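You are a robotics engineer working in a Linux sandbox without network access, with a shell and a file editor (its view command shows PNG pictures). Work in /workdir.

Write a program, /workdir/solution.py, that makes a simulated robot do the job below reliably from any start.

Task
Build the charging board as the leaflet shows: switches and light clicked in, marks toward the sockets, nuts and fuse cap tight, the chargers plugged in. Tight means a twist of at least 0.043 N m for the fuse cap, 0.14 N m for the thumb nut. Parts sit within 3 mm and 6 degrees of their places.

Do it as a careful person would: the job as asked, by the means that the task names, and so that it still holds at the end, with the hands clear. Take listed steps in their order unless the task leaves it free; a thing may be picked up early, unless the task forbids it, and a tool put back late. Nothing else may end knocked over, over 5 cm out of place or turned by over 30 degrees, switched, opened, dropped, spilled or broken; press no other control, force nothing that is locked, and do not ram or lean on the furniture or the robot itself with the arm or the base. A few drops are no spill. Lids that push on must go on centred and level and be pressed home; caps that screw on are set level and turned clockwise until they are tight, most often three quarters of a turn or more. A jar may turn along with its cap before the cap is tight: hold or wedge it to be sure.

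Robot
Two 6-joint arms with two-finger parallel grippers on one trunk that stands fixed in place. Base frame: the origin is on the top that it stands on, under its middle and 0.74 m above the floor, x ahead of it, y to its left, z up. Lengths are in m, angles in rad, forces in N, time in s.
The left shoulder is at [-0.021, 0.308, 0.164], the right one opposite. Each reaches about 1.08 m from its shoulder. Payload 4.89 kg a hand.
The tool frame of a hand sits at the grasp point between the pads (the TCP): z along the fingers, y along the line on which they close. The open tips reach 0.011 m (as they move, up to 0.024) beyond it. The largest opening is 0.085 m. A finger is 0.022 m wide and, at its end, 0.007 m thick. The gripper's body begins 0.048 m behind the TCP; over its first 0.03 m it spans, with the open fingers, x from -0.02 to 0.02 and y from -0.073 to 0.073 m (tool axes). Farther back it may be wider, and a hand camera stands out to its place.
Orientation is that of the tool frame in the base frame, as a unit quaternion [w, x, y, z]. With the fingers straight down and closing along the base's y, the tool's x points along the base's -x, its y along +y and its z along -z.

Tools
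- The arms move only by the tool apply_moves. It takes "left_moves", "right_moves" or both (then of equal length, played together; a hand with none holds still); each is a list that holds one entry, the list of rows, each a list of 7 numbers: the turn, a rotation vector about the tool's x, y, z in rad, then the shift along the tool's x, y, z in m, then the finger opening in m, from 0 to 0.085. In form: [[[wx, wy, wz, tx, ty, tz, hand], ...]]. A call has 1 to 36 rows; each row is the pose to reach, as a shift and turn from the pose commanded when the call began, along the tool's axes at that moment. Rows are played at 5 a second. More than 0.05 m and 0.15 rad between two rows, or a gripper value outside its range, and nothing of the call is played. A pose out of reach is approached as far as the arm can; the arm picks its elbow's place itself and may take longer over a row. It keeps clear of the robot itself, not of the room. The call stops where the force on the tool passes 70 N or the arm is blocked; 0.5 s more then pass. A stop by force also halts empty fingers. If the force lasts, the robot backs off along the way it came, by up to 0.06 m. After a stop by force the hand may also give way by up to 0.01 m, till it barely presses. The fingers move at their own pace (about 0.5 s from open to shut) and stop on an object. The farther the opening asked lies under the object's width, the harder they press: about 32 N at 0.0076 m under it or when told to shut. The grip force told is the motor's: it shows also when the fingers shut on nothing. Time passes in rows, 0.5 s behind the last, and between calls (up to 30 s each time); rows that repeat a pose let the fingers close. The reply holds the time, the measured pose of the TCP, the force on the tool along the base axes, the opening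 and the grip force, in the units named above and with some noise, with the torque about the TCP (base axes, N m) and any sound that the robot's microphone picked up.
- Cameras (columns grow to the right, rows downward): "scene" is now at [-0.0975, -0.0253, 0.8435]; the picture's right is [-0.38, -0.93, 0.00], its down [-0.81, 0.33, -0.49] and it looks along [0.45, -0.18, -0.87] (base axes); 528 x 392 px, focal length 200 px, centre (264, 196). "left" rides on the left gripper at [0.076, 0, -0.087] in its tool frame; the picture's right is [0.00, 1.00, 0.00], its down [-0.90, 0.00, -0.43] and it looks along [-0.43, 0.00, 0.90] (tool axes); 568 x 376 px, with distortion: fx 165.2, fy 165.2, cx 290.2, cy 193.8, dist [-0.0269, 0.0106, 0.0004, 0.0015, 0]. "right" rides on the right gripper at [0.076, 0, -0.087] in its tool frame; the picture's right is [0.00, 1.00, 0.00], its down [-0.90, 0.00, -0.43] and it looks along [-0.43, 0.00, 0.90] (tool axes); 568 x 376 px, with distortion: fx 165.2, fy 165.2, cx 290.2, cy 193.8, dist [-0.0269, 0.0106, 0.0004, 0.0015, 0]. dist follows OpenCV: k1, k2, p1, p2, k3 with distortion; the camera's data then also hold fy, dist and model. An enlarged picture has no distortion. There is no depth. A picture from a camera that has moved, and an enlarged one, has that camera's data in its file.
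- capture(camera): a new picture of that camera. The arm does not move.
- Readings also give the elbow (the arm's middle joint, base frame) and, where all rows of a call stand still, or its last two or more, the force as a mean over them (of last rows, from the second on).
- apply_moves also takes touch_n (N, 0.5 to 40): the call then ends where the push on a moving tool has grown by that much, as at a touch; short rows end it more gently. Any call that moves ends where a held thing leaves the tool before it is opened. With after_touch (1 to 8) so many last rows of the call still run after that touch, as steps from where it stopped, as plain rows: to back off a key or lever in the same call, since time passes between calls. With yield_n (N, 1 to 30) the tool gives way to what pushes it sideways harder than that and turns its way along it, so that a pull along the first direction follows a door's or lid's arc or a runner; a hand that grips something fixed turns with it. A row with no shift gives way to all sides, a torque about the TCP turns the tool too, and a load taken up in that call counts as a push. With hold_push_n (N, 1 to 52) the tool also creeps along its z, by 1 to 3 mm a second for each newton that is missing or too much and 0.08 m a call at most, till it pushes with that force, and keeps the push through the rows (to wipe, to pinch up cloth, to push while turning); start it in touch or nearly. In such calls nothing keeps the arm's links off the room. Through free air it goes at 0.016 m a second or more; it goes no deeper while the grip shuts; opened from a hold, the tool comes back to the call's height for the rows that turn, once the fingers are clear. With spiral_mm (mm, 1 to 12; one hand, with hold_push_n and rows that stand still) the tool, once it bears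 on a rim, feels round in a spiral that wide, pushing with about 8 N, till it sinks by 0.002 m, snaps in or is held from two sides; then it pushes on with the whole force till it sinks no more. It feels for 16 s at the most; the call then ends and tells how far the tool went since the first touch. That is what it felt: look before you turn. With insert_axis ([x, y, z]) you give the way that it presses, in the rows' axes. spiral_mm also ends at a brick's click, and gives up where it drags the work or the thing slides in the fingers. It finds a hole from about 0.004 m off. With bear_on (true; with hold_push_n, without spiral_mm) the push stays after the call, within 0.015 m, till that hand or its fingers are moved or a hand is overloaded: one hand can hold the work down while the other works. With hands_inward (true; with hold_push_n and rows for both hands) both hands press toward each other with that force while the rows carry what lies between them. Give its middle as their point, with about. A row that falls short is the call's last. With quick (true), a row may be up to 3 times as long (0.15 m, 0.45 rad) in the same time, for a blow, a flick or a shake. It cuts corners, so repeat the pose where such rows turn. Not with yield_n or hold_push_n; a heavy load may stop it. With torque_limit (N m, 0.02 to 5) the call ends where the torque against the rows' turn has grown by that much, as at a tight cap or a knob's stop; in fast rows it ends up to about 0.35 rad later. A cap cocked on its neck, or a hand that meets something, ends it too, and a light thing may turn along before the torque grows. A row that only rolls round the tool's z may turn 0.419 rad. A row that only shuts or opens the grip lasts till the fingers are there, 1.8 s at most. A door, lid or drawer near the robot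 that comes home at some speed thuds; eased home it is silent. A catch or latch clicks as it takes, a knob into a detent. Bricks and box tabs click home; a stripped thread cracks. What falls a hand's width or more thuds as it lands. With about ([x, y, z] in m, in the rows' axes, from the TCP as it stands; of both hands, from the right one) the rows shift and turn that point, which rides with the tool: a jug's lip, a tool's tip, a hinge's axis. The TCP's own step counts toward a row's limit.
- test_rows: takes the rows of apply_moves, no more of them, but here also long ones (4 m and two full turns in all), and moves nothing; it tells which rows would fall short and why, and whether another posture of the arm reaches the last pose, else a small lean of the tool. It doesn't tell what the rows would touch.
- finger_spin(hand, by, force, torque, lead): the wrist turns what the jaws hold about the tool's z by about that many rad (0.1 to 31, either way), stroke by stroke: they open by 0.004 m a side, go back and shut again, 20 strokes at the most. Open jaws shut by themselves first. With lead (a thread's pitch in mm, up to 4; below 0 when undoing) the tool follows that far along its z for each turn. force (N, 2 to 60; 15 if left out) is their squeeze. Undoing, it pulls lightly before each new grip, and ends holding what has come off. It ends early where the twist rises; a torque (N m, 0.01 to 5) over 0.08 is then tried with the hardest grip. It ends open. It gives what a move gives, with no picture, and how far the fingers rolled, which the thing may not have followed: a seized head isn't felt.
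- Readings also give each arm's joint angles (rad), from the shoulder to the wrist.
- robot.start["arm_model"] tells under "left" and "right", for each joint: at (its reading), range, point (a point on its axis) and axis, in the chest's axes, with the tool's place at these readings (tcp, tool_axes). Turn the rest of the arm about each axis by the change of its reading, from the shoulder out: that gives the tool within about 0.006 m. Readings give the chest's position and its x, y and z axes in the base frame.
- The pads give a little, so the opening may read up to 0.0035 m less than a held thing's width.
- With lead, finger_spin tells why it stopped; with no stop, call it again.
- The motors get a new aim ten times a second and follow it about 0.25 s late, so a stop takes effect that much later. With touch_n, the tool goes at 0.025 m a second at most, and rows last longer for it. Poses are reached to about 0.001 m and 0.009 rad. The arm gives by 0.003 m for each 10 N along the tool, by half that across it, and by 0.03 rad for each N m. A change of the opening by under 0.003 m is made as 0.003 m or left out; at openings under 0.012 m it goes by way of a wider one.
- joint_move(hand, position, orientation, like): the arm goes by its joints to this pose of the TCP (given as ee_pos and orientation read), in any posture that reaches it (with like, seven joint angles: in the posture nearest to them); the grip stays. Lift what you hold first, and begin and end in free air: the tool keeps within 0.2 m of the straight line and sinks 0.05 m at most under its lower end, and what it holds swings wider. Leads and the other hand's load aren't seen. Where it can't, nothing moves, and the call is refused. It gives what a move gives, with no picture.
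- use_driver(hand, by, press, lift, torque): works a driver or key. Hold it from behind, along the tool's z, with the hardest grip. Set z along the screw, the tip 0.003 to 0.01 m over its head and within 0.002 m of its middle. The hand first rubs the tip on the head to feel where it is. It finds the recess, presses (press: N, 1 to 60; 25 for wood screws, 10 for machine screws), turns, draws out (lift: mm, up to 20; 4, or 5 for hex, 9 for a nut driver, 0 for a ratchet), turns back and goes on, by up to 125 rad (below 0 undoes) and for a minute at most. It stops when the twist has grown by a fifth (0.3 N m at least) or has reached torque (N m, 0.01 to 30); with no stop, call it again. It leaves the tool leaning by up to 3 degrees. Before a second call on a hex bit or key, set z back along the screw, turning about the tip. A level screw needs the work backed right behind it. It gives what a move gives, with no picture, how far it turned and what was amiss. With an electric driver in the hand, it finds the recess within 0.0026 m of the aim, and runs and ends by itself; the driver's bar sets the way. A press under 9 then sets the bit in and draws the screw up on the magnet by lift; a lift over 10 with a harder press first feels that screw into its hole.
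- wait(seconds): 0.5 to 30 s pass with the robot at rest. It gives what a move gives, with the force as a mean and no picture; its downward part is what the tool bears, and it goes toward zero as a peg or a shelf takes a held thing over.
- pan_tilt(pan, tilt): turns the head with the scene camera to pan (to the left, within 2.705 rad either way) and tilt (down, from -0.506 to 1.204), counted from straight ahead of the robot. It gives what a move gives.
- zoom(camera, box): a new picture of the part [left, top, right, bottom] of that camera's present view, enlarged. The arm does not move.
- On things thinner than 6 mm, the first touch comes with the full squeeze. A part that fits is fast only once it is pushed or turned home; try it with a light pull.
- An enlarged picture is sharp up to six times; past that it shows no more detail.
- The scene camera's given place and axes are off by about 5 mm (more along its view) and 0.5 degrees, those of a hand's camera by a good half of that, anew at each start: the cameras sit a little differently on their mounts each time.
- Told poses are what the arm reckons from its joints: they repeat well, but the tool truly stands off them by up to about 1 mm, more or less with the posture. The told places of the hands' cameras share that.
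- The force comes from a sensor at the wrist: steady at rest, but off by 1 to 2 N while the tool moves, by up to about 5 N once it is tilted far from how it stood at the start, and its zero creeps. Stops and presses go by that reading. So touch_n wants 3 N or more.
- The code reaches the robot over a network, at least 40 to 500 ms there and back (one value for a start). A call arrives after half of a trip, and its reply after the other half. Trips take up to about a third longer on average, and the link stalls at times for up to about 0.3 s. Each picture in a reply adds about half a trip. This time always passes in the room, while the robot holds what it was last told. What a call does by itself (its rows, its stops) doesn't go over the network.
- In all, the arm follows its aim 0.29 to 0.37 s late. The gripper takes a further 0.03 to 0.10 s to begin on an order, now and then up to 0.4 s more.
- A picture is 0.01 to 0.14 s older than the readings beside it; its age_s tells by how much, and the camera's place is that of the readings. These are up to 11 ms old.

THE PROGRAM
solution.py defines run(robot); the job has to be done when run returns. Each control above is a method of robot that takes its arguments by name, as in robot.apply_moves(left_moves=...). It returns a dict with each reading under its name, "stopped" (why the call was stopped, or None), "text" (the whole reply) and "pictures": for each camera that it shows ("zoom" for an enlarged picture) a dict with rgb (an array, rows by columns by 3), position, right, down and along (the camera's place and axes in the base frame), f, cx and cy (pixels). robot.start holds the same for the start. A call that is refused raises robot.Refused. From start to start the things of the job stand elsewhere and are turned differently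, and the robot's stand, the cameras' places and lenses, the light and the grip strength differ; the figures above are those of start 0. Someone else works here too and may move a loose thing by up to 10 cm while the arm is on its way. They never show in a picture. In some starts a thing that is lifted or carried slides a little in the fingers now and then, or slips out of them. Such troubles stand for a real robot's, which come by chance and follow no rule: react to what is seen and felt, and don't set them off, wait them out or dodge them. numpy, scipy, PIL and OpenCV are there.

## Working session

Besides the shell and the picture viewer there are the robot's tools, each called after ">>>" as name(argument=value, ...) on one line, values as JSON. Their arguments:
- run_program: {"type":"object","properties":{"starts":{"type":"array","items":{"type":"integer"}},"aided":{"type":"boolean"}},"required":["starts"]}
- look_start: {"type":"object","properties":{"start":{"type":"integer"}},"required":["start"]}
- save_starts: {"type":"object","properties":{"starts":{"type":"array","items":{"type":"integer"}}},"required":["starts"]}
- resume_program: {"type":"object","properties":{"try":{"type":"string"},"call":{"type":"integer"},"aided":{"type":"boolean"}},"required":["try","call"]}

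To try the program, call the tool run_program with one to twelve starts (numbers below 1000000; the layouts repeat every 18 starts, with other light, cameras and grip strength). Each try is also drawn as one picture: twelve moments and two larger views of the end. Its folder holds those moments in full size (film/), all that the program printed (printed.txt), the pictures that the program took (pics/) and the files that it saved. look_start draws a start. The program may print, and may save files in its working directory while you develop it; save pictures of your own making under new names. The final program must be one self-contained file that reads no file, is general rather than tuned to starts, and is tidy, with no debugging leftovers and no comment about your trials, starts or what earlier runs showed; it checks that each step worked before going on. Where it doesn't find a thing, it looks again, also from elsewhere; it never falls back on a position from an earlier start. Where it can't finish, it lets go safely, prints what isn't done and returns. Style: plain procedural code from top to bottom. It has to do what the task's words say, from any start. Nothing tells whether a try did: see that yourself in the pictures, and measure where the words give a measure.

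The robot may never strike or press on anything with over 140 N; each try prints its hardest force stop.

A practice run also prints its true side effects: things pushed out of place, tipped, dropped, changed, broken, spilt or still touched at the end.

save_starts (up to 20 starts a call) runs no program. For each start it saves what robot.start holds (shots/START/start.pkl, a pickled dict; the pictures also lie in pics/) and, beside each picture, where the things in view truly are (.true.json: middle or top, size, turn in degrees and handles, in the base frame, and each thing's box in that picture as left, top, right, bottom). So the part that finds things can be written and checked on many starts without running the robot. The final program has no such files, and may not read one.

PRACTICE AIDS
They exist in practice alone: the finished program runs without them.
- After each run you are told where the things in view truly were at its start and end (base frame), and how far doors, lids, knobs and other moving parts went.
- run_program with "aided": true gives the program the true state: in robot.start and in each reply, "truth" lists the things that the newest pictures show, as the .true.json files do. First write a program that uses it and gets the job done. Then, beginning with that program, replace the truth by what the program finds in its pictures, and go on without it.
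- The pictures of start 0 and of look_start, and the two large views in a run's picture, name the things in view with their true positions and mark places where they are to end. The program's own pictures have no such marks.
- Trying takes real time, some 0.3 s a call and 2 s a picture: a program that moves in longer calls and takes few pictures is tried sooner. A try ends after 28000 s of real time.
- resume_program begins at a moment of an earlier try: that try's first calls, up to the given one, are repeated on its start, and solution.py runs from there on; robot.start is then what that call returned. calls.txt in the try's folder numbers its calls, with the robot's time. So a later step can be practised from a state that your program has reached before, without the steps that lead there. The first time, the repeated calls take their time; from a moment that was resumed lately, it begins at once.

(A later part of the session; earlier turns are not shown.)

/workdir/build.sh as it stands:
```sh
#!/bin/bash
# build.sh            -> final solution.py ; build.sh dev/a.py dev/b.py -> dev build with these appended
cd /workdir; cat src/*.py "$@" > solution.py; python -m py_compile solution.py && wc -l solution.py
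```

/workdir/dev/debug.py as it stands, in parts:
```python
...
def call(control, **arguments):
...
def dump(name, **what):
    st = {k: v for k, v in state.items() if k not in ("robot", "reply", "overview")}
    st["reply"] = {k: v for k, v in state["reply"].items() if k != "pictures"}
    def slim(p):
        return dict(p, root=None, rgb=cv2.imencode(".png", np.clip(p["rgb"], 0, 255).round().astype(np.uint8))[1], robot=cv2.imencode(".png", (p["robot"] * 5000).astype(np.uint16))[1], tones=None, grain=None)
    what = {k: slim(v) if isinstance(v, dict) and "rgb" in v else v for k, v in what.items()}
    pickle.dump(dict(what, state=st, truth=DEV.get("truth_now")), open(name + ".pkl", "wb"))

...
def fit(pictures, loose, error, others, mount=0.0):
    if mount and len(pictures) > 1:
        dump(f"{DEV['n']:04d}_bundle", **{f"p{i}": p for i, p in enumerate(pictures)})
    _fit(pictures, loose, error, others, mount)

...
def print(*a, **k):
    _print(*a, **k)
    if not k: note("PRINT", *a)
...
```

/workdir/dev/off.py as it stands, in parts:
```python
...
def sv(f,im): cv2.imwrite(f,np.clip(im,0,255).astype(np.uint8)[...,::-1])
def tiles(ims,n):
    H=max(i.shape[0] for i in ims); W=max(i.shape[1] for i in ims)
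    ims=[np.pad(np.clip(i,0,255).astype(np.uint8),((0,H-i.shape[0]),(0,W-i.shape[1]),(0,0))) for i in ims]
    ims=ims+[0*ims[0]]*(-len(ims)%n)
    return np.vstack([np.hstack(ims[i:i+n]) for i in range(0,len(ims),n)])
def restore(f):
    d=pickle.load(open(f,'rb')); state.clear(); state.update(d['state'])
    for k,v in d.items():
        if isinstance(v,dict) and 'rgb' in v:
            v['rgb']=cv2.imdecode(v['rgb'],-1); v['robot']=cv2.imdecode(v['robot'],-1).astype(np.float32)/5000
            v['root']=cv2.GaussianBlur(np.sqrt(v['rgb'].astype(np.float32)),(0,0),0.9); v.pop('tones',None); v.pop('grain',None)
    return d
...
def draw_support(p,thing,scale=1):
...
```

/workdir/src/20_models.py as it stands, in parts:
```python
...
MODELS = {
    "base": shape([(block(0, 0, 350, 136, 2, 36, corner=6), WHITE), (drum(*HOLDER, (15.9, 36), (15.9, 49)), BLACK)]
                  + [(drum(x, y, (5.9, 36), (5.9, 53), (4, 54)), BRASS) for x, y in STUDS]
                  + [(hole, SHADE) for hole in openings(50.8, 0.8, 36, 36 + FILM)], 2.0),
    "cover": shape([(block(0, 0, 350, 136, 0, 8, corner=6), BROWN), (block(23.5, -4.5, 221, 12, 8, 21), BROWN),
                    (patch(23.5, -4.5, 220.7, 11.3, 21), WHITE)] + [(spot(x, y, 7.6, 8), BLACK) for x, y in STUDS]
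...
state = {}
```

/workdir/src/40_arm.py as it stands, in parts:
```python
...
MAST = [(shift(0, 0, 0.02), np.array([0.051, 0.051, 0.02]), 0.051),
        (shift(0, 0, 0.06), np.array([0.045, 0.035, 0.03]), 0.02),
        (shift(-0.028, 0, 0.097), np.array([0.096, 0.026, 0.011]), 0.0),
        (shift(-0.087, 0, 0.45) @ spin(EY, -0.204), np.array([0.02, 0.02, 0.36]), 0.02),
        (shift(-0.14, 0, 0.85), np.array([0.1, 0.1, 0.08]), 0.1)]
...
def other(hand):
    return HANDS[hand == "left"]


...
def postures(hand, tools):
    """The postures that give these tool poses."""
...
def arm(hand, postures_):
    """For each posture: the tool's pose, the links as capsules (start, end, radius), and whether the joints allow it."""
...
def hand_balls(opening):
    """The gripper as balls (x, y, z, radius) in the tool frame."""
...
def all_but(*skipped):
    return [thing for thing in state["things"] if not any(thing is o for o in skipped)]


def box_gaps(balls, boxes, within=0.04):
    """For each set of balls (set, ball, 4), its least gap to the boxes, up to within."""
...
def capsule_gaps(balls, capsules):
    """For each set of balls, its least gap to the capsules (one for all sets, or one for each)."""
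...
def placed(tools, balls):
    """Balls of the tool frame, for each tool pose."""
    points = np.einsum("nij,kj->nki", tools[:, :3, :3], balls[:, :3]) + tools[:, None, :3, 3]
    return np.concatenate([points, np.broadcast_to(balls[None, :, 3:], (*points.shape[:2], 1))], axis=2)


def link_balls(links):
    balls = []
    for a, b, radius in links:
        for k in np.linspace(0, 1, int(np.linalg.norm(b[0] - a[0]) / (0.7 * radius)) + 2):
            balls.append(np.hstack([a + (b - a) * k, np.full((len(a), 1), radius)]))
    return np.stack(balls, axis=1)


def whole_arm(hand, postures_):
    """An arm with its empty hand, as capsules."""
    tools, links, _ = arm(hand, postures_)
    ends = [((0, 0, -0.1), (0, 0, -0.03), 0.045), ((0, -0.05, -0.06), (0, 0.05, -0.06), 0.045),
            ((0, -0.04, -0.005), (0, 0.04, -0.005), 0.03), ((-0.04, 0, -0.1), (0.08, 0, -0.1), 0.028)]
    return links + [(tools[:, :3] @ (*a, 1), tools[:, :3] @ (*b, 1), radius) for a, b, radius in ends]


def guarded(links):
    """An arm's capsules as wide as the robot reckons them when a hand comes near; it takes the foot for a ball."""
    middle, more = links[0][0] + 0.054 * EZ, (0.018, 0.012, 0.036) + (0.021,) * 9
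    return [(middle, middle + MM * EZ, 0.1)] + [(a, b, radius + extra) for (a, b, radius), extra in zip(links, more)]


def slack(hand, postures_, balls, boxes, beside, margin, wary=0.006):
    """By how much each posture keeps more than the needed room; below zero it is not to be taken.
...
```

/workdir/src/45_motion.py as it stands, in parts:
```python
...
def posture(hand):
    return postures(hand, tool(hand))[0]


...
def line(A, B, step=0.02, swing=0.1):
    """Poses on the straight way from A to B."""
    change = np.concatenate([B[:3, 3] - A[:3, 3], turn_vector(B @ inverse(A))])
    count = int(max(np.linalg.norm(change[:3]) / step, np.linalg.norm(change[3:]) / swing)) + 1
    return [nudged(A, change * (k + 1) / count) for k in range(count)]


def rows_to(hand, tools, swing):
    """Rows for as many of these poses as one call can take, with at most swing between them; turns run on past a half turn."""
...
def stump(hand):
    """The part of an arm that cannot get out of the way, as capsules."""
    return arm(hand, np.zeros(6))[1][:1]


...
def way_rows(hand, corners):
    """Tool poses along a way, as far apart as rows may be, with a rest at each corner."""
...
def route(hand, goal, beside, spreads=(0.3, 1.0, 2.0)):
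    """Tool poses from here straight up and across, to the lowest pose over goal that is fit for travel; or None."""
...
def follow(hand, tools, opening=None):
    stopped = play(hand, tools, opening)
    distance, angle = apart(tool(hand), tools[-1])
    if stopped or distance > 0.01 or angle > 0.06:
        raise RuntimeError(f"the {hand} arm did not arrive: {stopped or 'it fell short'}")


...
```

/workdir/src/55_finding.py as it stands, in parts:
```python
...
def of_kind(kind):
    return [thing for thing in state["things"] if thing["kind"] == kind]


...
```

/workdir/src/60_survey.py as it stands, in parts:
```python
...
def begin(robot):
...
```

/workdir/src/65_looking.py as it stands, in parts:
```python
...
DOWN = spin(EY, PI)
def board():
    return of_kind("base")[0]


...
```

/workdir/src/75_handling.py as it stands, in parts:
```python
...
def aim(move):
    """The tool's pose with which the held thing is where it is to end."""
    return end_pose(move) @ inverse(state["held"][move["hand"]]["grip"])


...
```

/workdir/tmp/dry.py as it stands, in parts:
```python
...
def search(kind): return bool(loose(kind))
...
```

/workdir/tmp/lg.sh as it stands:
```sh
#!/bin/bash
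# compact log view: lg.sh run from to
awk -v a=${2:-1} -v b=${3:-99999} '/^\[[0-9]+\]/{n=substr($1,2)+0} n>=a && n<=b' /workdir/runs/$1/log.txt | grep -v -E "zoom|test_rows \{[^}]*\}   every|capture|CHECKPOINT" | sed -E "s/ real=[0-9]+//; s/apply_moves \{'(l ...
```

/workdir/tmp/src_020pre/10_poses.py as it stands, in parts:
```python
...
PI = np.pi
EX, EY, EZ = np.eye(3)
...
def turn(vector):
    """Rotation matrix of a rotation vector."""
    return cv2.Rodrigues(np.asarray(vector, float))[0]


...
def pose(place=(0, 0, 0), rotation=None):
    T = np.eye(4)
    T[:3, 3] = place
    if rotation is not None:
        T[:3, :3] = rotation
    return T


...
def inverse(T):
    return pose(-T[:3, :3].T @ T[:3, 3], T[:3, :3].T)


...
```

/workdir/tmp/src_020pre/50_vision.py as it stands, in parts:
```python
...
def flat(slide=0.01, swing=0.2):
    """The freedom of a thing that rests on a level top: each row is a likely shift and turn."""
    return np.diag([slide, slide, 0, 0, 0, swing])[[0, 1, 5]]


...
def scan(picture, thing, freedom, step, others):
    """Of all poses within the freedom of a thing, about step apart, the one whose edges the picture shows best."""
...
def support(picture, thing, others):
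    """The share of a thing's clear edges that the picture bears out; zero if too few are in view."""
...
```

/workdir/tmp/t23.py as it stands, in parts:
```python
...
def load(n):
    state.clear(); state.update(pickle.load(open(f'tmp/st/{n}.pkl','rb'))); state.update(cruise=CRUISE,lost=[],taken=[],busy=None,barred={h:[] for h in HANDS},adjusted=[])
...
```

```bash
cd /workdir && cat > dev/e9.py <<'E'
def run(robot):
    import os, json
    begin(robot)
    rng = np.random.default_rng(int.from_bytes(os.urandom(4), "little"))
    state["cruise"] = 0.3
    out = open("probe.jsonl", "w")
    def go(hand, p):
        a = posture(hand); b = np.array(p)
        up = a.copy(); up[2] = max(a[2], 0.4)
        follow(hand, way_rows(hand, [a, up + 1e-6, np.r_[b[:2], max(b[2], 0.4), b[3:]], b + 1e-6]))
    hand = "left"
    go("right", (-2.2, 0.5, 0.4, 0, PI / 2, 0)); go("left", (1.0, 0.3, 0.35, 0, PI / 2, 0))
    n = 0
    while n < 130:
        what = "mast" if n < 95 else "foot"
        phi = rng.uniform(-2.0, 3.1) if what == "mast" else rng.uniform(-0.9, 0.3); u = np.array([np.cos(phi), np.sin(phi), 0])
        z = rng.choice([rng.uniform(0.015, 0.05), rng.uniform(0.02, 0.25)])
        if what == "mast":
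            centre = np.array([rng.uniform(-0.08, 0.03), 0, 0]); lean = turn(np.cross(EZ, u) * rng.uniform(-0.3, 0.8)) @ turn(u * rng.uniform(-0.5, 0.5))
            rs = np.arange(0.22, 0.019, -0.01)
        else:
            centre = np.array([0.06, rng.uniform(-0.62, -0.5), 0]); lean = turn(-EX * rng.uniform(0.4, 0.9)) @ turn(EY * rng.uniform(-0.5, 0.5))
            rs = np.arange(0.4, 0.199, -0.01); z = min(z, 0.11)
        R = lean @ DOWN[:3, :3] @ turn(EZ * rng.uniform(-PI, PI))
        tools = [pose(centre + u * r + z * EZ, R) for r in rs]
        P = postures(hand, tools); opening = float(rng.choice([0.01, 0.04, 0.066, 0.085]))
        if not arm(hand, P)[2].all(): continue
        here = posture(hand); via = np.r_[min(P[0, 0], 1.0), P[0, 1:]]; via[2] += 0.05
        ways = np.vstack([here + (via - here) * np.linspace(0, 1, 11)[1:, None], via + (P[0] - via) * np.linspace(0, 1, 6)[1:, None]])
        if slack(hand, ways, hand_balls(opening), [], stump(other(hand)), -0.02).min() < 0.003: continue
        state["opening"][hand] = opening
        rows = rows_to(hand, list(arm(hand, ways)[0]) + tools, 1.0)
        if len(rows) < 36: continue
        try:
            text = call("test_rows", **{hand + "_moves": [rows.tolist()]})["text"]
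        except robot.Refused:
            continue
        m = re.search(r"\(row (\d+): (.*?); short by ([\d.]+) m and ([\d.]+)", text)
        out.write(json.dumps(dict(what=what, T=tools[0].tolist(), u=u.tolist(), opening=opening, hit=m and m.groups(), ways=ways.tolist())) + "\n"); out.flush()
        n += 1
E
./build.sh dev/e9.py
```

```text
2118 solution.py
```

>>> run_program(starts=[0,1,2,3], aided=true)

```text
start 0: the program ran to its end; ended at 68 s after 132 calls; force stops 0; side effects: none; picture: runs/022_start0/film.png
truly, at the start (base frame, m): charging board base middle [0.365, -0.344, 0.026], turned -45.0 degrees; socket module middle [0.052, -0.138, 0.015], turned -174.0 degrees; socket module middle [0.158, -0.352, 0.015], turned -29.0 degrees; socket module middle [0.2, -0.199, 0.015], turned -44.0 degrees; socket module middle [0.401, 0.077, 0.015], turned -58.0 degrees; board cover middle [0.488, -0.205, 0.011], turned -47.0 degrees; fuse middle [0.523, -0.504, 0.017], turned -39.0 degrees; small switch middle [0.262, -0.4, 0.011], turned 94.0 degrees; small switch middle [0.212, -0.02, 0.011], turned 30.0 degrees; small switch middle [0.305, -0.024, 0.011], turned 60.0 degrees; small switch middle [0.246, -0.116, 0.011], turned 49.0 degrees; main switch middle [0.102, -0.226, 0.017], turned 100.0 degrees; pilot light middle [0.693, -0.33, 0.007], turned -102.0 degrees; thumb nut middle [0.503, -0.559, 0.009], turned 123.0 degrees; thumb nut middle [0.381, -0.501, 0.009], turned 57.0 degrees; fuse cap middle [0.647, -0.394, 0.01], turned 29.0 degrees
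truly, at the end (base frame, m): charging board base middle [0.365, -0.344, 0.026], turned -45.0 degrees; socket module middle [0.052, -0.138, 0.015], turned -174.0 degrees; socket module middle [0.158, -0.352, 0.015], turned -29.0 degrees; socket module middle [0.2, -0.199, 0.015], turned -44.0 degrees; socket module middle [0.401, 0.077, 0.015], turned -58.0 degrees; board cover middle [0.488, -0.205, 0.011], turned -47.0 degrees; fuse middle [0.523, -0.504, 0.017], turned -39.0 degrees; small switch middle [0.262, -0.4, 0.011], turned 94.0 degrees; small switch middle [0.212, -0.02, 0.011], turned 30.0 degrees; small switch middle [0.305, -0.024, 0.011], turned 60.0 degrees; small switch middle [0.246, -0.116, 0.011], turned 49.0 degrees; main switch middle [0.102, -0.226, 0.017], turned 100.0 degrees; pilot light middle [0.693, -0.33, 0.007], turned -102.0 degrees; thumb nut middle [0.503, -0.559, 0.009], turned 123.0 degrees; thumb nut middle [0.381, -0.501, 0.009], turned 57.0 degrees; fuse cap middle [0.647, -0.394, 0.01], turned 29.0 degrees

start 1: the program ran to its end; ended at 19 s after 132 calls; force stops 0; side effects: none; picture: runs/022_start1/film.png
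truly, at the start (base frame, m): charging board base middle [0.385, -0.344, 0.026], turned -45.0 degrees; socket module middle [0.243, -0.459, 0.015], turned 111.0 degrees; socket module middle [0.002, -0.113, 0.015], turned 60.0 degrees; socket module middle [0.378, -0.006, 0.015], turned 154.0 degrees; socket module middle [0.119, -0.254, 0.015], turned 151.0 degrees; board cover middle [0.482, -0.225, 0.011], turned -45.0 degrees; fuse middle [0.479, -0.562, 0.017], turned -49.0 degrees; small switch middle [0.295, -0.046, 0.011], turned 99.0 degrees; small switch middle [0.276, 0.03, 0.011], turned -161.0 degrees; small switch middle [0.129, -0.079, 0.011], turned 148.0 degrees; small switch middle [0.191, 0.076, 0.011], turned 40.0 degrees; main switch middle [0.223, -0.173, 0.017], turned -66.0 degrees; pilot light middle [0.593, -0.391, 0.007], turned -133.0 degrees; thumb nut middle [0.462, -0.621, 0.009], turned -7.0 degrees; thumb nut middle [0.225, -0.342, 0.009], turned -97.0 degrees; fuse cap middle [0.678, -0.326, 0.01], turned 69.0 degrees
truly, at the end (base frame, m): charging board base middle [0.385, -0.344, 0.026], turned -45.0 degrees; socket module middle [0.243, -0.459, 0.015], turned 111.0 degrees; socket module middle [0.002, -0.113, 0.015], turned 60.0 degrees; socket module middle [0.378, -0.006, 0.015], turned 154.0 degrees; socket module middle [0.119, -0.254, 0.015], turned 151.0 degrees; board cover middle [0.482, -0.225, 0.011], turned -45.0 degrees; fuse middle [0.479, -0.562, 0.017], turned -49.0 degrees; small switch middle [0.295, -0.046, 0.011], turned 99.0 degrees; small switch middle [0.276, 0.03, 0.011], turned -161.0 degrees; small switch middle [0.129, -0.079, 0.011], turned 148.0 degrees; small switch middle [0.191, 0.076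, 0.011], turned 40.0 degrees; main switch middle [0.223, -0.173, 0.017], turned -66.0 degrees; pilot light middle [0.593, -0.391, 0.007], turned -133.0 degrees; thumb nut middle [0.462, -0.621, 0.009], turned -7.0 degrees; thumb nut middle [0.225, -0.342, 0.009], turned -97.0 degrees; phone charger middle [0.388, -0.599, 0.021], turned 76.0 degrees

start 2: the program ran to its end; ended at 17 s after 132 calls; force stops 0; side effects: none; picture: runs/022_start2/film.png
truly, at the start (base frame, m): charging board base middle [0.365, -0.344, 0.026], turned -45.0 degrees; socket module middle [0.286, -0.477, 0.015], turned 138.0 degrees; socket module middle [0.107, -0.055, 0.015], turned 113.0 degrees; socket module middle [0.193, -0.415, 0.015], turned 135.0 degrees; socket module middle [0.25, -0.1, 0.015], turned -127.0 degrees; board cover middle [0.468, -0.21, 0.011], turned -47.0 degrees; fuse middle [0.41, -0.555, 0.017], turned -72.0 degrees; small switch middle [0.161, -0.124, 0.011], turned -63.0 degrees; small switch middle [0.226, -0.174, 0.011], turned -146.0 degrees; small switch middle [0.075, -0.297, 0.011], turned 51.0 degrees; small switch middle [0.141, -0.327, 0.011], turned 50.0 degrees; main switch middle [0.223, 0.083, 0.017], turned -165.0 degrees; pilot light middle [0.754, -0.542, 0.007], turned 155.0 degrees; thumb nut middle [0.658, -0.42, 0.009], turned -81.0 degrees; thumb nut middle [0.487, -0.578, 0.009], turned 122.0 degrees; fuse cap middle [0.46, -0.659, 0.01], turned -56.0 degrees
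truly, at the end (base frame, m): charging board base middle [0.365, -0.344, 0.026], turned -45.0 degrees; socket module middle [0.286, -0.477, 0.015], turned 138.0 degrees; socket module middle [0.107, -0.055, 0.015], turned 113.0 degrees; socket module middle [0.193, -0.415, 0.015], turned 135.0 degrees; socket module middle [0.25, -0.1, 0.015], turned -127.0 degrees; board cover middle [0.468, -0.21, 0.011], turned -47.0 degrees; fuse middle [0.41, -0.555, 0.017], turned -72.0 degrees; small switch middle [0.161, -0.124, 0.011], turned -63.0 degrees; small switch middle [0.226, -0.174, 0.011], turned -146.0 degrees; small switch middle [0.075, -0.297, 0.011], turned 51.0 degrees; small switch middle [0.141, -0.327, 0.011], turned 50.0 degrees; main switch middle [0.223, 0.083, 0.017], turned -165.0 degrees; pilot light middle [0.754, -0.542, 0.007], turned 155.0 degrees; thumb nut middle [0.658, -0.42, 0.009], turned -81.0 degrees; thumb nut middle [0.487, -0.578, 0.009], turned 122.0 degrees; phone charger middle [0.359, -0.625, 0.021], turned -162.0 degrees

start 3: the program ran to its end; ended at 26 s after 132 calls; force stops 0; side effects: none; picture: runs/022_start3/film.png
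truly, at the start (base frame, m): charging board base middle [0.372, -0.353, 0.026], turned -43.0 degrees; socket module middle [0.157, -0.345, 0.015], turned -100.0 degrees; socket module middle [0.236, 0.064, 0.015], turned 53.0 degrees; socket module middle [0.095, -0.289, 0.015], turned -18.0 degrees; socket module middle [0.265, 0.149, 0.015], turned -59.0 degrees; board cover middle [0.482, -0.225, 0.011], turned -45.0 degrees; fuse middle [0.56, -0.487, 0.017], turned -52.0 degrees; small switch middle [0.187, -0.194, 0.011], turned -116.0 degrees; small switch middle [0.339, -0.032, 0.011], turned -8.0 degrees; small switch middle [0.309, -0.081, 0.011], turned 73.0 degrees; small switch middle [0.083, -0.193, 0.011], turned -40.0 degrees; main switch middle [0.102, -0.009, 0.017], turned -169.0 degrees; pilot light middle [0.606, -0.403, 0.007], turned 32.0 degrees; thumb nut middle [0.635, -0.451, 0.009], turned -173.0 degrees; thumb nut middle [0.692, -0.38, 0.009], turned 159.0 degrees; fuse cap middle [0.248, -0.405, 0.01], turned 128.0 degrees
truly, at the end (base frame, m): charging board base middle [0.372, -0.353, 0.026], turned -43.0 degrees; socket module middle [0.157, -0.345, 0.015], turned -100.0 degrees; socket module middle [0.236, 0.064, 0.015], turned 53.0 degrees; socket module middle [0.095, -0.289, 0.015], turned -18.0 degrees; socket module middle [0.265, 0.149, 0.015], turned -59.0 degrees; board cover middle [0.482, -0.225, 0.011], turned -45.0 degrees; fuse middle [0.56, -0.487, 0.017], turned -52.0 degrees; small switch middle [0.187, -0.194, 0.011], turned -116.0 degrees; small switch middle [0.339, -0.032, 0.011], turned -8.0 degrees; small switch middle [0.309, -0.081, 0.011], turned 73.0 degrees; small switch middle [0.083, -0.193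, 0.011], turned -40.0 degrees; main switch middle [0.102, -0.009, 0.017], turned -169.0 degrees; pilot light middle [0.606, -0.403, 0.007], turned 32.0 degrees; thumb nut middle [0.635, -0.451, 0.009], turned -173.0 degrees; thumb nut middle [0.692, -0.38, 0.009], turned 159.0 degrees; fuse cap middle [0.248, -0.405, 0.01], turned 128.0 degrees
```

```bash
cd /workdir; cat > tmp/t44.py <<'E'
exec(open('/workdir/dev/off.py').read())
import collections
D=[json.loads(l) for f in sorted(glob.glob('runs/022_*/probe.jsonl')) for l in open(f)]
print(collections.Counter((d['what'], d['hit'] and d['hit'][1], d['hit'] and int(d['hit'][0])>15) for d in D))
S=[]
for d in D:
    T0=np.array(d['T']); u=np.array(d['u']); ways=np.array(d['ways'])
    tools=np.array(list(arm('left',ways)[0])+[pose(-u*0.01*k)@T0 for k in range(21)])
    k=int(d['hit'][0])-1 if d['hit'] else None
    S.append(dict(d,tools=tools,k=k))
pickle.dump(S,open('tmp/probe2.pkl','wb'))
for s in S:
    if s['what']=='mast' and s['k'] is not None and 'body' in s['hit'][1]:
        T=s['tools'][s['k']]; P=postures('left',T); tools,links,_=arm('left',P)
        F=placed(tools,hand_balls(s['opening'])); Lb=link_balls(links[4:])
        print(s['k'],s['hit'][2],T[:3,3].round(3),'hand',np.array([box_gaps(F,[b],0.3)[0] for b in MAST[:4]]).round(3),'limb',np.array([box_gaps(Lb,[b],0.3)[0] for b in MAST[:4]]).round(3))
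E
python tmp/t44.py | head -70
```

```text
Counter({('mast', "the arm would meet the robot's body", True): 356, ('foot', 'the arm would meet the other arm', True): 129, ('mast', None, None): 24, ('foot', None, None): 11})
31 0.005 [0.054 0.015 0.044] hand [-0.009 -0.009 -0.017  0.042] limb [0.105 0.064 0.035 0.079]
35 0.006 [ 0.033 -0.013  0.036] hand [-0.024 -0.018 -0.015  0.005] limb [0.084 0.047 0.037 0.063]
22 0.006 [ 0.068 -0.091  0.084] hand [0.041 0.03  0.036 0.041] limb [0.147 0.102 0.088 0.001]
31 0.006 [ 0.045 -0.015  0.016] hand [-0.005  0.013  0.002  0.032] limb [0.08  0.054 0.025 0.091]
27 0.004 [-0.049  0.097  0.137] hand [ 0.078  0.045  0.043 -0.002] limb [ 0.198  0.15   0.13  -0.013]
26 0.005 [0.011 0.065 0.124] hand [0.075 0.025 0.007 0.004] limb [0.181 0.135 0.119 0.068]
34 0.01 [0.036 0.006 0.016] hand [-0.022 -0.019 -0.028 -0.001] limb [0.072 0.026 0.001 0.037]
24 0.005 [0.052 0.071 0.019] hand [ 0.002 -0.006 -0.014  0.015] limb [0.077 0.033 0.022 0.008]
19 0.004 [ 0.042 -0.137  0.023] hand [0.032 0.041 0.05  0.062] limb [0.119 0.097 0.096 0.012]
29 0.004 [ 0.059 -0.052  0.229] hand [0.165 0.115 0.097 0.012] limb [ 0.281  0.232  0.214 -0.004]
22 0.011 [0.08  0.038 0.021] hand [ 0.009 -0.002 -0.02   0.009] limb [0.072 0.03  0.022 0.032]
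28 0.011 [ 0.027 -0.047  0.016] hand [-0.015 -0.003  0.003  0.026] limb [0.084 0.061 0.058 0.085]
31 0.005 [0.023 0.001 0.179] hand [ 0.119  0.069  0.051 -0.003] limb [0.238 0.188 0.17  0.029]
28 0.005 [ 0.041 -0.076  0.146] hand [0.085 0.049 0.034 0.002] limb [0.208 0.161 0.146 0.01 ]
23 0.005 [ 0.045 -0.114  0.035] hand [0.053 0.03  0.015 0.028] limb [0.117 0.085 0.081 0.01 ]
30 0.004 [ 0.033 -0.052  0.076] hand [ 0.014 -0.01  -0.013 -0.004] limb [0.137 0.092 0.074 0.056]
25 0.012 [ 0.081 -0.071  0.02 ] hand [ 0.048  0.003 -0.01  -0.001] limb [0.09  0.054 0.047 0.   ]
28 0.004 [ 0.07  -0.035  0.036] hand [-0.    -0.005 -0.016  0.011] limb [0.094 0.044 0.027 0.003]
30 0.007 [ 0.072 -0.023  0.044] hand [-0.003  0.002 -0.016  0.002] limb [0.105 0.062 0.035 0.065]
29 0.012 [0.104 0.014 0.025] hand [ 0.001 -0.023 -0.023  0.012] limb [0.075 0.031 0.006 0.022]
30 0.006 [0.054 0.02  0.13 ] hand [0.067 0.032 0.011 0.011] limb [0.18  0.134 0.11  0.09 ]
31 0.009 [-0.036 -0.054  0.086] hand [ 0.007 -0.007  0.011  0.023] limb [0.118 0.08  0.071 0.074]
27 0.01 [-0.032 -0.099  0.018] hand [ 0.029 -0.021 -0.025  0.019] limb [0.074 0.041 0.038 0.031]
18 0.009 [-0.06  -0.188  0.077] hand [0.119 0.082 0.063 0.066] limb [ 0.181  0.149  0.135 -0.005]
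29 0.011 [-0.06  -0.08   0.127] hand [ 0.069  0.021  0.007 -0.016] limb [0.175 0.129 0.115 0.026]
35 0.004 [ 0.032 -0.019  0.016] hand [-0.019 -0.002 -0.01   0.024] limb [0.072 0.036 0.013 0.065]
33 0.007 [ 0.008 -0.04   0.183] hand [ 0.114  0.065  0.051 -0.009] limb [0.225 0.183 0.171 0.066]
34 0.011 [ 0.032 -0.001  0.146] hand [ 0.073  0.023  0.005 -0.002] limb [0.187 0.141 0.116 0.095]
29 0.013 [-0.013  0.067  0.156] hand [0.088 0.047 0.043 0.004] limb [0.198 0.148 0.13  0.02 ]
29 0.011 [0.063 0.025 0.053] hand [ 0.019 -0.021 -0.016  0.029] limb [0.121 0.089 0.06  0.119]
23 0.011 [0.067 0.009 0.115] hand [ 0.044 -0.006 -0.014  0.009] limb [0.162 0.112 0.095 0.01 ]
30 0.011 [ 0.04  -0.013  0.032] hand [-0.019 -0.009 -0.022  0.021] limb [0.088 0.046 0.019 0.059]
25 0.012 [-0.081  0.093  0.043] hand [ 0.055  0.017 -0.001 -0.009] limb [0.11  0.069 0.057 0.024]
27 0.006 [ 0.056 -0.013  0.119] hand [ 0.053  0.004 -0.013  0.03 ] limb [0.176 0.129 0.106 0.078]
33 0.004 [-0.012 -0.006  0.241] hand [ 0.174  0.124  0.106 -0.011] limb [0.299 0.249 0.231 0.025]
25 0.012 [0.094 0.036 0.024] hand [ 0.011 -0.012 -0.009  0.029] limb [0.091 0.048 0.024 0.06 ]
23 0.01 [ 0.095 -0.045  0.022] hand [ 0.002 -0.007  0.001  0.029] limb [0.091 0.05  0.03  0.022]
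24 0.013 [ 0.069 -0.018  0.035] hand [ 0.     0.    -0.015  0.039] limb [0.098 0.059 0.036 0.07 ]
25 0.005 [ 0.068 -0.028  0.03 ] hand [-0.     0.009 -0.01   0.053] limb [0.099 0.063 0.038 0.082]
28 0.004 [0.023 0.011 0.244] hand [0.177 0.127 0.109 0.019] limb [0.282 0.234 0.213 0.107]
30 0.005 [0.047 0.046 0.059] hand [ 0.011 -0.004 -0.007  0.006] limb [0.109 0.065 0.039 0.06 ]
29 0.012 [-0.088 -0.076  0.185] hand [0.129 0.085 0.067 0.   ] limb [0.253 0.209 0.191 0.002]
30 0.01 [0.067 0.047 0.048] hand [ 0.007  0.009 -0.013  0.052] limb [0.12  0.081 0.052 0.096]
32 0.009 [0.052 0.004 0.021] hand [-0.016 -0.004 -0.008  0.054] limb [0.085 0.058 0.028 0.093]
31 0.004 [ 0.   -0.05  0.17] hand [0.108 0.058 0.04  0.002] limb [0.206 0.159 0.137 0.094]
34 0.006 [0.043 0.002 0.035] hand [-0.013 -0.003 -0.019  0.009] limb [0.089 0.048 0.019 0.067]
26 0.012 [0.069 0.023 0.039] hand [-0.009 -0.009  0.007  0.049] limb [0.113 0.093 0.069 0.131]
33 0.013 [ 0.043 -0.002  0.038] hand [-0.008 -0.004 -0.017  0.045] limb [0.094 0.06  0.031 0.086]
27 0.011 [ 0.012 -0.084  0.029] hand [-0.004  0.01   0.022  0.03 ] limb [0.108 0.083 0.08  0.083]
33 0.005 [ 0.042 -0.034  0.238] hand [ 0.164  0.115  0.098 -0.01 ] limb [0.281 0.234 0.219 0.019]
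32 0.013 [-0.036 -0.049  0.165] hand [0.097 0.049 0.035 0.005] limb [0.216 0.173 0.16  0.024]
28 0.006 [-0.004 -0.083  0.08 ] hand [ 0.02   0.016  0.016 -0.009] limb [0.143 0.101 0.09  0.031]
31 0.005 [ 0.076 -0.024  0.04 ] hand [-0.001  0.001 -0.014  0.026] limb [0.101 0.056 0.031 0.053]
26 0.011 [ 0.034 -0.101  0.022] hand [ 0.036  0.003 -0.015  0.001] limb [0.087 0.048 0.029 0.051]
29 0.007 [ 0.101 -0.003  0.027] hand [ 0.004 -0.002 -0.013  0.042] limb [0.108 0.074 0.045 0.098]
25 0.007 [0.097 0.021 0.039] hand [0.014 0.005 0.003 0.048] limb [0.112 0.073 0.046 0.091]
30 0.01 [-0.093  0.059  0.046] hand [ 0.007 -0.014 -0.005  0.002] limb [0.099 0.053 0.04  0.007]
20 0.012 [-0.045 -0.166  0.125] hand [0.126 0.115 0.105 0.048] limb [ 0.217  0.18   0.165 -0.001]
26 0.009 [0.046 0.096 0.063] hand [ 0.037  0.006 -0.001  0.017] limb [0.123 0.076 0.062 0.037]
28 0.005 [-0.007  0.084  0.19 ] hand [0.126 0.082 0.072 0.002] limb [0.251 0.203 0.187 0.04 ]
26 0.008 [0.052 0.052 0.036] hand [-0.005  0.003  0.003  0.059] limb [0.111 0.083 0.058 0.116]
27 0.009 [ 0.029 -0.09   0.05 ] hand [0.01  0.002 0.005 0.037] limb [0.12  0.08  0.069 0.035]
26 0.006 [0.008 0.084 0.148] hand [ 0.085  0.054  0.042 -0.004] limb [0.191 0.141 0.123 0.023]
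27 0.005 [ 0.05  -0.084  0.048] hand [0.016 0.001 0.005 0.024] limb [0.111 0.067 0.043 0.066]
35 0.004 [ 0.027 -0.018  0.078] hand [ 0.021 -0.008 -0.001  0.013] limb [0.122 0.081 0.061 0.083]
31 0.007 [0.037 0.033 0.089] hand [ 0.022 -0.016 -0.012  0.005] limb [0.147 0.097 0.079 0.036]
20 0.004 [-0.107 -0.161  0.038] hand [0.108 0.101 0.065 0.109] limb [0.155 0.129 0.116 0.005]
29 0.004 [ 0.057 -0.007  0.033] hand [-0.009 -0.006 -0.011  0.034] limb [0.092 0.053 0.023 0.076]
31 0.011 [ 0.014 -0.052  0.151] hand [ 0.084  0.035  0.022 -0.008] limb [0.209 0.159 0.141 0.02 ]Traceback (most recent call last):
  File "/workdir/tmp/t44.py", line 16, in <module>
    print(s['k'],s['hit'][2],T[:3,3].round(3),'hand',np.array([box_gaps(F,[b],0.3)[0] for b in MAST[:4]]).round(3),'limb',np.array([box_gaps(Lb,[b],0.3)[0] for b in MAST[:4]]).round(3))
    ~~~~~^^^^^^^^^^^^^^^^^^^^^^^^^^^^^^^^^^^^^^^^^^^^^^^^^^^^^^^^^^^^^^^^^^^^^^^^^^^^^^^^^^^^^^^^^^^^^^^^^^^^^^^^^^^^^^^^^^^^^^^^^^^^^^^^^^^^^^^^^^^^^^^^^^^^^^^^^^^^^^^^^^^^^^^^^^^^^^^^
BrokenPipeError: [Errno 32] Broken pipe
```

```bash
cd /workdir && cat > tmp/t45.py <<'E'
exec(open('/workdir/dev/off.py').read())
from scipy.optimize import least_squares
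S=pickle.load(open('tmp/probe2.pkl','rb'))
state['room']=[]; state['barred']={'left':[],'right':[]}
B=[]
for s in S:
    if s['what']=='mast' and s['k'] is not None:
        T=pose(np.array(s['u'])*max(float(s['hit'][2])-0.002,0))@s['tools'][s['k']]; P=postures('left',T); tools,links,_=arm('left',P)
        B.append((placed(tools,hand_balls(s['opening']))[0],link_balls(links[4:])[0],slack('left',P,hand_balls(s['opening']),[],stump('right'),-1)[0],T))
F=np.array([b[0] for b in B]); L=np.array([b[1] for b in B]); sl=np.array([b[2] for b in B])
print('present slack at boundary (positive = too bold): pct',np.percentile(sl,[1,10,50,80,90,95,99]).round(3), (sl>0).mean())
def model(x):
    return [(np.array([[x[0],0,x[1]]]),np.array([[x[2],0,0.6]]),x[3]),(np.array([[x[4],0,x[5]]]),np.array([[x[6],0,x[7]]]),x[8]),(np.array([[x[9],0,x[10]]]),np.array([[x[11],0,x[12]]]),x[13])]
def res(x,each=False):
    g=np.array([np.minimum(capsule_gaps(F,[c]),capsule_gaps(L,[c])-x[14]) for c in model(x)])
    return g if each else g.min(0)
x0=np.array([-0.015,0.1,-0.12,0.03,-0.1,0.097,0.045,0.097,0.035,0,0.0,0,0.03,0.055,0.0])
r=least_squares(res,x0,loss='soft_l1',f_scale=0.003); print(r.x.round(3)); g=res(r.x); print(np.percentile(g,[1,5,10,50,90,95,99]).round(4), np.bincount(res(r.x,True).argmin(0)))
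for k in np.argsort(-g)[:8]: print(g[k].round(3),B[k][3][:3,3].round(3),res(r.x,True)[:,k].round(3),capsule_gaps(L[k:k+1],model(r.x)).round(3))
# the other arm's foot
for s in [s for s in S if s['what']=='foot' and s['k'] is not None][:12]:
    T=pose(np.array(s['u'])*max(float(s['hit'][2])-0.002,0))@s['tools'][s['k']]; P=postures('left',T); tools,links,_=arm('left',P)
    o=whole_arm('right',np.array([-2.2,0.5,0.4,0,PI/2,0]))
    print(T[:3,3].round(3),[capsule_gaps(link_balls(links[4:]),[c])[0].round(3) for c in o[:3]],capsule_gaps(placed(tools,hand_balls(s['opening'])),guarded(o)).round(3))
E
python tmp/t45.py
```

```text
present slack at boundary (positive = too bold): pct [-0.03  -0.021 -0.01  -0.002  0.004  0.006  0.016] 0.15168539325842698
[ 0.013  0.052 -0.129  0.017 -0.038 -0.066  0.051  0.063  0.012 -0.135 -0.126 -0.006  0.04   0.052  0.006]
[-0.0184 -0.0133 -0.01    0.0001  0.01    0.0136  0.0226] [189  54 113]
0.029 [ 0.09  -0.056  0.031] [0.05  0.029 0.033] [0.092]
0.027 [0.086 0.047 0.02 ] [0.053 0.045 0.027] [0.102]
0.026 [ 0.005 -0.054  0.24 ] [0.026 0.151 0.129] [0.068]
0.025 [ 0.041 -0.002  0.211] [0.025 0.108 0.098] [0.084]
0.021 [-0.038 -0.059  0.165] [0.021 0.109 0.064] [0.038]
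0.02 [0.049 0.102 0.063] [0.02  0.044 0.026] [0.041]
0.019 [ 0.06  -0.013  0.119] [0.023 0.019 0.025] [0.076]
0.019 [ 0.025 -0.105  0.036] [0.024 0.039 0.019] [0.03]
[ 0.3   -0.534  0.023] [np.float64(0.108), np.float64(0.028), np.float64(0.043)] [-0.014]
[ 0.267 -0.494  0.11 ] [np.float64(0.146), np.float64(0.067), np.float64(0.077)] [-0.003]
[ 0.328 -0.513  0.11 ] [np.float64(0.147), np.float64(0.06), np.float64(0.066)] [-0.003]
[ 0.321 -0.503  0.035] [np.float64(0.092), np.float64(0.026), np.float64(0.041)] [0.005]
[ 0.287 -0.467  0.11 ] [np.float64(0.128), np.float64(0.082), np.float64(0.09)] [-0.003]
[ 0.369 -0.557  0.033] [np.float64(0.081), np.float64(0.013), np.float64(0.028)] [0.023]
[ 0.288 -0.518  0.069] [np.float64(0.164), np.float64(0.064), np.float64(0.082)] [0.002]
[ 0.267 -0.48   0.031] [np.float64(0.11), np.float64(0.036), np.float64(0.048)] [-0.007]
[ 0.257 -0.499  0.042] [np.float64(0.132), np.float64(0.037), np.float64(0.054)] [-0.006]
[ 0.282 -0.471  0.11 ] [np.float64(0.17), np.float64(0.088), np.float64(0.096)] [-0.002]
[ 0.309 -0.524  0.021] [np.float64(0.169), np.float64(0.073), np.float64(0.091)] [-0.01]
[ 0.294 -0.485  0.022] [np.float64(0.112), np.float64(0.044), np.float64(0.056)] [-0.003]
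```

```bash
cd /workdir && cat > tmp/t46.py <<'E'
exec(open('/workdir/dev/off.py').read())
d=restore('runs/021_start47/0074_took.pkl'); hand='left'; th=state['held'][hand]; goal=aim(th['move']); state['barred']['left']=[]
tools=route(hand,goal,stump('right')); down=line(tools[-1],goal,0.015)
rows=tools[::-len(tools)//26][::-1]+list(down)[::-len(down)//10][::-1]; print(len(rows))
cases=[postures(hand,T)[0] for T in rows[19:23]]+[np.array([1.23,0.97,0.09,-0.74,1.88,0.32])]
for b in cases:
    t,links,_=arm(hand,b)
    print(b.round(2),[ (np.array([box_gaps(link_balls([k]),[m],0.3)[0] for m in MAST[2:4]])).round(3).tolist() for k in links[2:5]])
for b in ([1.3,0.47,0.07,0.44,1.46,-1.34],[1.4,0.48,0.07,0.44,1.64,-1.72],[1.1,0.32,0.17,0.23,1.28,1.09],[1.3,0.33,0.15,-0.02,1.58,0.89]):
    t,links,_=arm(hand,np.array(b)); F=placed(t,hand_balls(0.04))
    print(b,[box_gaps(F,[m],0.3)[0].round(3) for m in MAST[:4]],[ (np.array([box_gaps(link_balls([k]),[m],0.3)[0] for m in MAST[3:4]])).round(3).tolist() for k in links[2:]])
E
python tmp/t46.py
```

```text
29
[ 1.19  0.98  0.12 -0.7   1.75 -2.71] [[0.161, 0.059], [0.185, 0.045], [0.229, 0.202]]
[ 1.2   1.    0.12 -0.79  1.82 -2.79] [[0.14, 0.051], [0.158, 0.041], [0.209, 0.196]]
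[ 1.2   1.02  0.11 -0.87  1.9  -2.88] [[0.111, 0.042], [0.122, 0.036], [0.183, 0.189]]
[ 1.2   1.02  0.11 -0.87  1.9  -2.88] [[0.111, 0.042], [0.122, 0.036], [0.183, 0.189]]
[ 1.23  0.97  0.09 -0.74  1.88  0.32] [[0.158, 0.044], [0.181, 0.029], [0.204, 0.187]]
[1.3, 0.47, 0.07, 0.44, 1.46, -1.34] [np.float64(0.019), np.float64(0.006), np.float64(0.013), np.float64(0.032)] [[0.168], [0.151], [0.17], [0.087], [0.076], [0.099]]
[1.4, 0.48, 0.07, 0.44, 1.64, -1.72] [np.float64(0.018), np.float64(0.002), np.float64(0.009), np.float64(0.027)] [[0.165], [0.15], [0.131], [0.056], [0.045], [0.085]]
[1.1, 0.32, 0.17, 0.23, 1.28, 1.09] [np.float64(0.103), np.float64(0.053), np.float64(0.035), np.float64(0.007)] [[0.287], [0.3], [0.244], [0.127], [0.115], [0.07]]
[1.3, 0.33, 0.15, -0.02, 1.58, 0.89] [np.float64(0.087), np.float64(0.038), np.float64(0.023), np.float64(0.004)] [[0.3], [0.3], [0.211], [0.121], [0.05], [0.038]]
```

```bash
cd /workdir && N=50 W=200 tmp/lg.sh 021_start38 436 463; N=30 W=220 tmp/lg.sh 021_start50 488 500; ls runs/021_start50/04[89]*.jpg runs/021_start38/04[3-6]*.jpg
```

```text
[436] t=756.5 r5, touch_n: 5.0} p=[ 0.4647 -0.213 0.0393] F=[-0.1, -0.2, -0.2] o=0.0275 g=0.1 stops so far: 1
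[437] t=757.8 r1} p=[ 0.4646 -0.213 0.0393] F=[0.1, -0.4, -0.1] o=0.012 g=25.4 stops so far: 1
 took cover in hand [-0.29 -0.06 0.49] rot [ 0.04 -0.02 0.05] sup 0.92 TRUE d=[-0.3 0.9 0.6] z=[0.0, 0.021] tilt=0
[440] t=761.0 r11} p=[ 0.3599 -0.345 0.1128] F=[0.0, 0.0, -3.0] o=0.012 g=25.8 stops so far: 1
 sight cover in hand [-0.22 0.02 0.01] rot [ 0.03 -0.05 -0.09] sup 0.87 carrier moved [0.52 0.33 0. ] rot [0. 0. 0.02] sup 0.92
[442] t=763.1 r3, touch_n: 5.0} p=[ 0.3604 -0.3463 0.0965] F=[0.3, -0.2, -2.1] o=0.012 g=25.6 stops so far: 1
 sight cover in hand [0.04 0.02 0.01] rot [ 0.04 -0.05 0.02] sup 0.84 carrier moved [-0.15 0.28 0. ] rot [0. 0. 0.02] sup 0.95
[444] t=765.6 r4, touch_n: 4.0} p=[ 0.3605 -0.3456 0.0754] F=[0.0, -0.3, -2.6] o=0.012 g=25.9 TOUCH row 4
 off [-0.78 0.14 0.11] rot [0.32 0.06 0.35]
[445] t=768.3 r10, hold_push_n: np.float64(8.0), insert_axis: [-0.00303987536511003, -0.007399696612438889, 0.9999680013119463]} p=[ 0.3613 -0.3457 0.075 ] F=[0.0, 0.5, 3.8] o=0.012 g=26.5 stops so fa
 off [-0.08 0.66 -0.29] rot [ 0.36 -0.05 0.35]
[446] t=769.8 r1} p=[ 0.3611 -0.3457 0.0751] F=[0.3, 0.0, -0.2] o=0.0165 g=0.0 stops so far: 1
[447] t=771.0 r3} p=[ 0.3606 -0.3457 0.1173] F=[0.1, 0.0, -0.7] o=0.0168 g=0.1 stops so far: 1
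[448] t=772.3 r3} p=[ 0.3607 -0.3455 0.1275] F=[-0.4, 0.0, -0.8] o=0.0607 g=0.1 stops so far: 1
 proud cover 3.7 sup 0.72 TRUE d=[-0.4 0.9 0.5] z=[0.036, 0.057] tilt=0
[450] t=775.7 r5, touch_n: 5.0} p=[ 0.3606 -0.3464 0.0786] F=[0.2, -0.1, -0.2] o=0.0165 g=0.1 stops so far: 1
[451] t=776.8 r1} p=[ 0.3606 -0.3464 0.0787] F=[0.3, -0.3, -0.2] o=0.012 g=25.4 stops so far: 1
[452] t=779.5 r10, hold_push_n: np.float64(10.4), insert_axis: [0.0018471392331173672, -0.0007656432102640169, 0.999998000931566]} p=[ 0.3609 -0.3465 0.0787] F=[-3.5, 0.6, 11.3] o=0.012 g=26.0 stops s
 off [-0.5 0.22 3.91] rot [ 0.04 -0.11 0.09]
[453] t=781.0 r1} p=[ 0.3608 -0.3465 0.0786] F=[-0.1, -0.3, -0.5] o=0.0168 g=0.0 stops so far: 1
[454] t=782.2 r3} p=[ 0.3605 -0.3463 0.1205] F=[0.1, 0.0, -0.7] o=0.0168 g=0.1 stops so far: 1
[455] t=783.5 r3} p=[ 0.3604 -0.3464 0.1301] F=[0.2, -0.2, -0.4] o=0.0607 g=0.1 stops so far: 1
 proud cover 3.5 sup 0.74 TRUE d=[-0.3 0.9 0.5] z=[0.036, 0.057] tilt=0
[457] t=787.0 r5, touch_n: 5.0} p=[ 0.3605 -0.3466 0.0792] F=[0.2, 0.1, -0.3] o=0.0175 g=0.0 stops so far: 1
[458] t=788.1 r1} p=[ 0.3606 -0.3466 0.0792] F=[1.0, 0.6, 0.2] o=0.012 g=25.7 stops so far: 1
[459] t=790.7 r10, hold_push_n: np.float64(12.8), insert_axis: [0.0022969112640608357, 0.005541373389013609, 0.9999820085279579]} p=[ 0.3606 -0.3466 0.0793] F=[-3.7, 1.0, 15.6] o=0.012 g=25.9 stops so
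 off [-0.63 -0.25 4.48] rot [-0.32 -0.13 0.06]
[460] t=792.6 r1} p=[ 0.3613 -0.3466 0.0808] F=[0.3, -0.4, -0.6] o=0.0168 g=0.1 stops so far: 1
[461] t=793.9 r3} p=[ 0.3608 -0.3463 0.1196] F=[-0.4, -0.1, -0.5] o=0.0168 g=0.1 stops so far: 1
[462] t=795.2 r3} p=[ 0.3609 -0.3466 0.1296] F=[0.3, 0.0, -0.2] o=0.06 g=0.0 stops so far: 1
 proud cover 3.6 sup 0.60 TRUE d=[0.4 0.8 0.5] z=[0.036, 0.057] tilt=0
 STEP 11 (thumb nut, (-159, 4, 44))
 PRINT thumb nut at (-159, 4) mm
 plan thumb nut [ 0.4859 -0.575 0.0085] 0.0s (right, FINAL, tilt 0, up then 1, w 22 o 38 cost 5.3)
[488] t=853.9 l6, touch_n: 3.0} p=[0.069 0.1692 0.0646] F=[0.8, -1.0, 0.6] o=0.0441 g=32.7 TOUCH row 6
 off [ -2.59 -413.57 -18.24] rot [ -0.29 -0.18 150.61]
[489] t=855.1 l1} p=[0.069 0.1692 0.0646] F=[0.6, -0.8, -0.3] o=0.0562 g=0.0 
[490] t=856.4 l3} p=[0.0686 0.1695 0.109 ] F=[0.6, -0.7, -0.5] o=0.0562 g=0.1 
 plan white charger [0.0693 0.1693 0.0357] 0.1s (left, FINAL, tilt 0, up then 1, w 44 o 60 cost 9.5)
[492] t=857.7 l2} p=[0.0699 0.1696 0.0944] F=[0.1, -0.5, -0.2] o=0.0601 g=0.0 
 inspect white charger True at [0.0689 0.1689 0.0359] up [0. 0. 1.] moved [-0.38 0.42 0.24] rot [ 0.18 -0.18 0.02] sup 0.91
 plan white charger [0.0689 0.1689 0.0359] 0.1s (left, FINAL, tilt 0, up then 1, w 44 o 60 cost 9.4)
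[495] t=861.1 l4, touch_n: 5.0} p=[0.0689 0.1691 0.0636] F=[0.1, -0.4, -0.2] o=0.0601 g=0.2 
[496] t=862.9 l1} p=[0.069 0.169 0.0638] F=[0.2, -0.4, -0.1] o=0.0441 g=32.5 
 took white charger in hand [ 0.56 0.29 -0.27] rot [ 0.05 -0.03 -0.04] sup 0.94 TRUE d=[282.3 325.9 18.2] z=[0.025, 0.082] tilt=0
[499] t=870.9 l35} p=[0.4172 0.3948 0.1329] F=[0.3, -0.7, -0.7] o=0.0441 g=32.3 
 sight white charger in hand [-0.18 0.02 0.01] rot [ 0.01 -0. -0.04] sup 0.65 carrier moved [0.48 0.11 0. ] rot [0. 0. 0.04] sup 0.64
runs/021_start38/0431_done.jpg
runs/021_start38/0434_inspect.jpg
runs/021_start38/0438_took.jpg
runs/021_start38/0441_sight.jpg
runs/021_start38/0443_sight.jpg
runs/021_start38/0449_done.jpg
runs/021_start38/0456_done.jpg
runs/021_start38/0463_done.jpg
runs/021_start38/0466_inspect.jpg
runs/021_start50/0482_took.jpg
runs/021_start50/0485_sight.jpg
runs/021_start50/0493_inspect.jpg
runs/021_start50/0497_took.jpg
```

```bash
cd /workdir && cat > tmp/t47.py <<'E'
exec(open('/workdir/dev/off.py').read())
d=restore('runs/021_start50/0485_sight.pkl'); p=d['picture']; b=board()
print(support(p,b,state['things'])); fit([p],[(b,flat())],0.004,state['things']); print(support(p,b,state['things']))
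a=draw_support(p,b,1.5)
d=restore('runs/021_start38/0449_done.pkl'); p=d['picture']; c=of_kind('cover')[0]; print(support(p,c,state['things']))
c2=draw_support(p,c,1.5)
tr=dict(c, T=scan(p, c, np.array([[0, 0, 0.016, 0, 0, 0]]), 0.0005, all_but(c))); print((tr['T']-c['T'])[:3,3])
tilt=0.0004/MODELS['cover']['radius']
for s in (0.0003,0.001):
    t=dict(tr); fit([p], [(t, np.diag([s, s, 0.005, tilt, tilt, tilt]))], 0.002, all_but(c)); print(inverse(c['T'])@t['T'], support(p,t,all_but(c)))
sv('tmp/m.png',tiles([a,c2],2))
E
python tmp/t47.py
```

```text
0.6081871345029239
0.5953757225433526
0.7227414330218068
[0.    0.    0.004]
[[ 1.     -0.0004 -0.0001  0.0001]
 [ 0.0004  1.      0.0001  0.0001]
 [ 0.0001 -0.0001  1.      0.0037]
 [ 0.      0.      0.      1.    ]] 0.7270642201834863
[[ 1.      0.0001 -0.0002  0.0006]
 [-0.0001  1.      0.0001  0.0004]
 [ 0.0002 -0.0001  1.      0.0029]
 [ 0.      0.      0.      1.    ]] 0.7524271844660194
```

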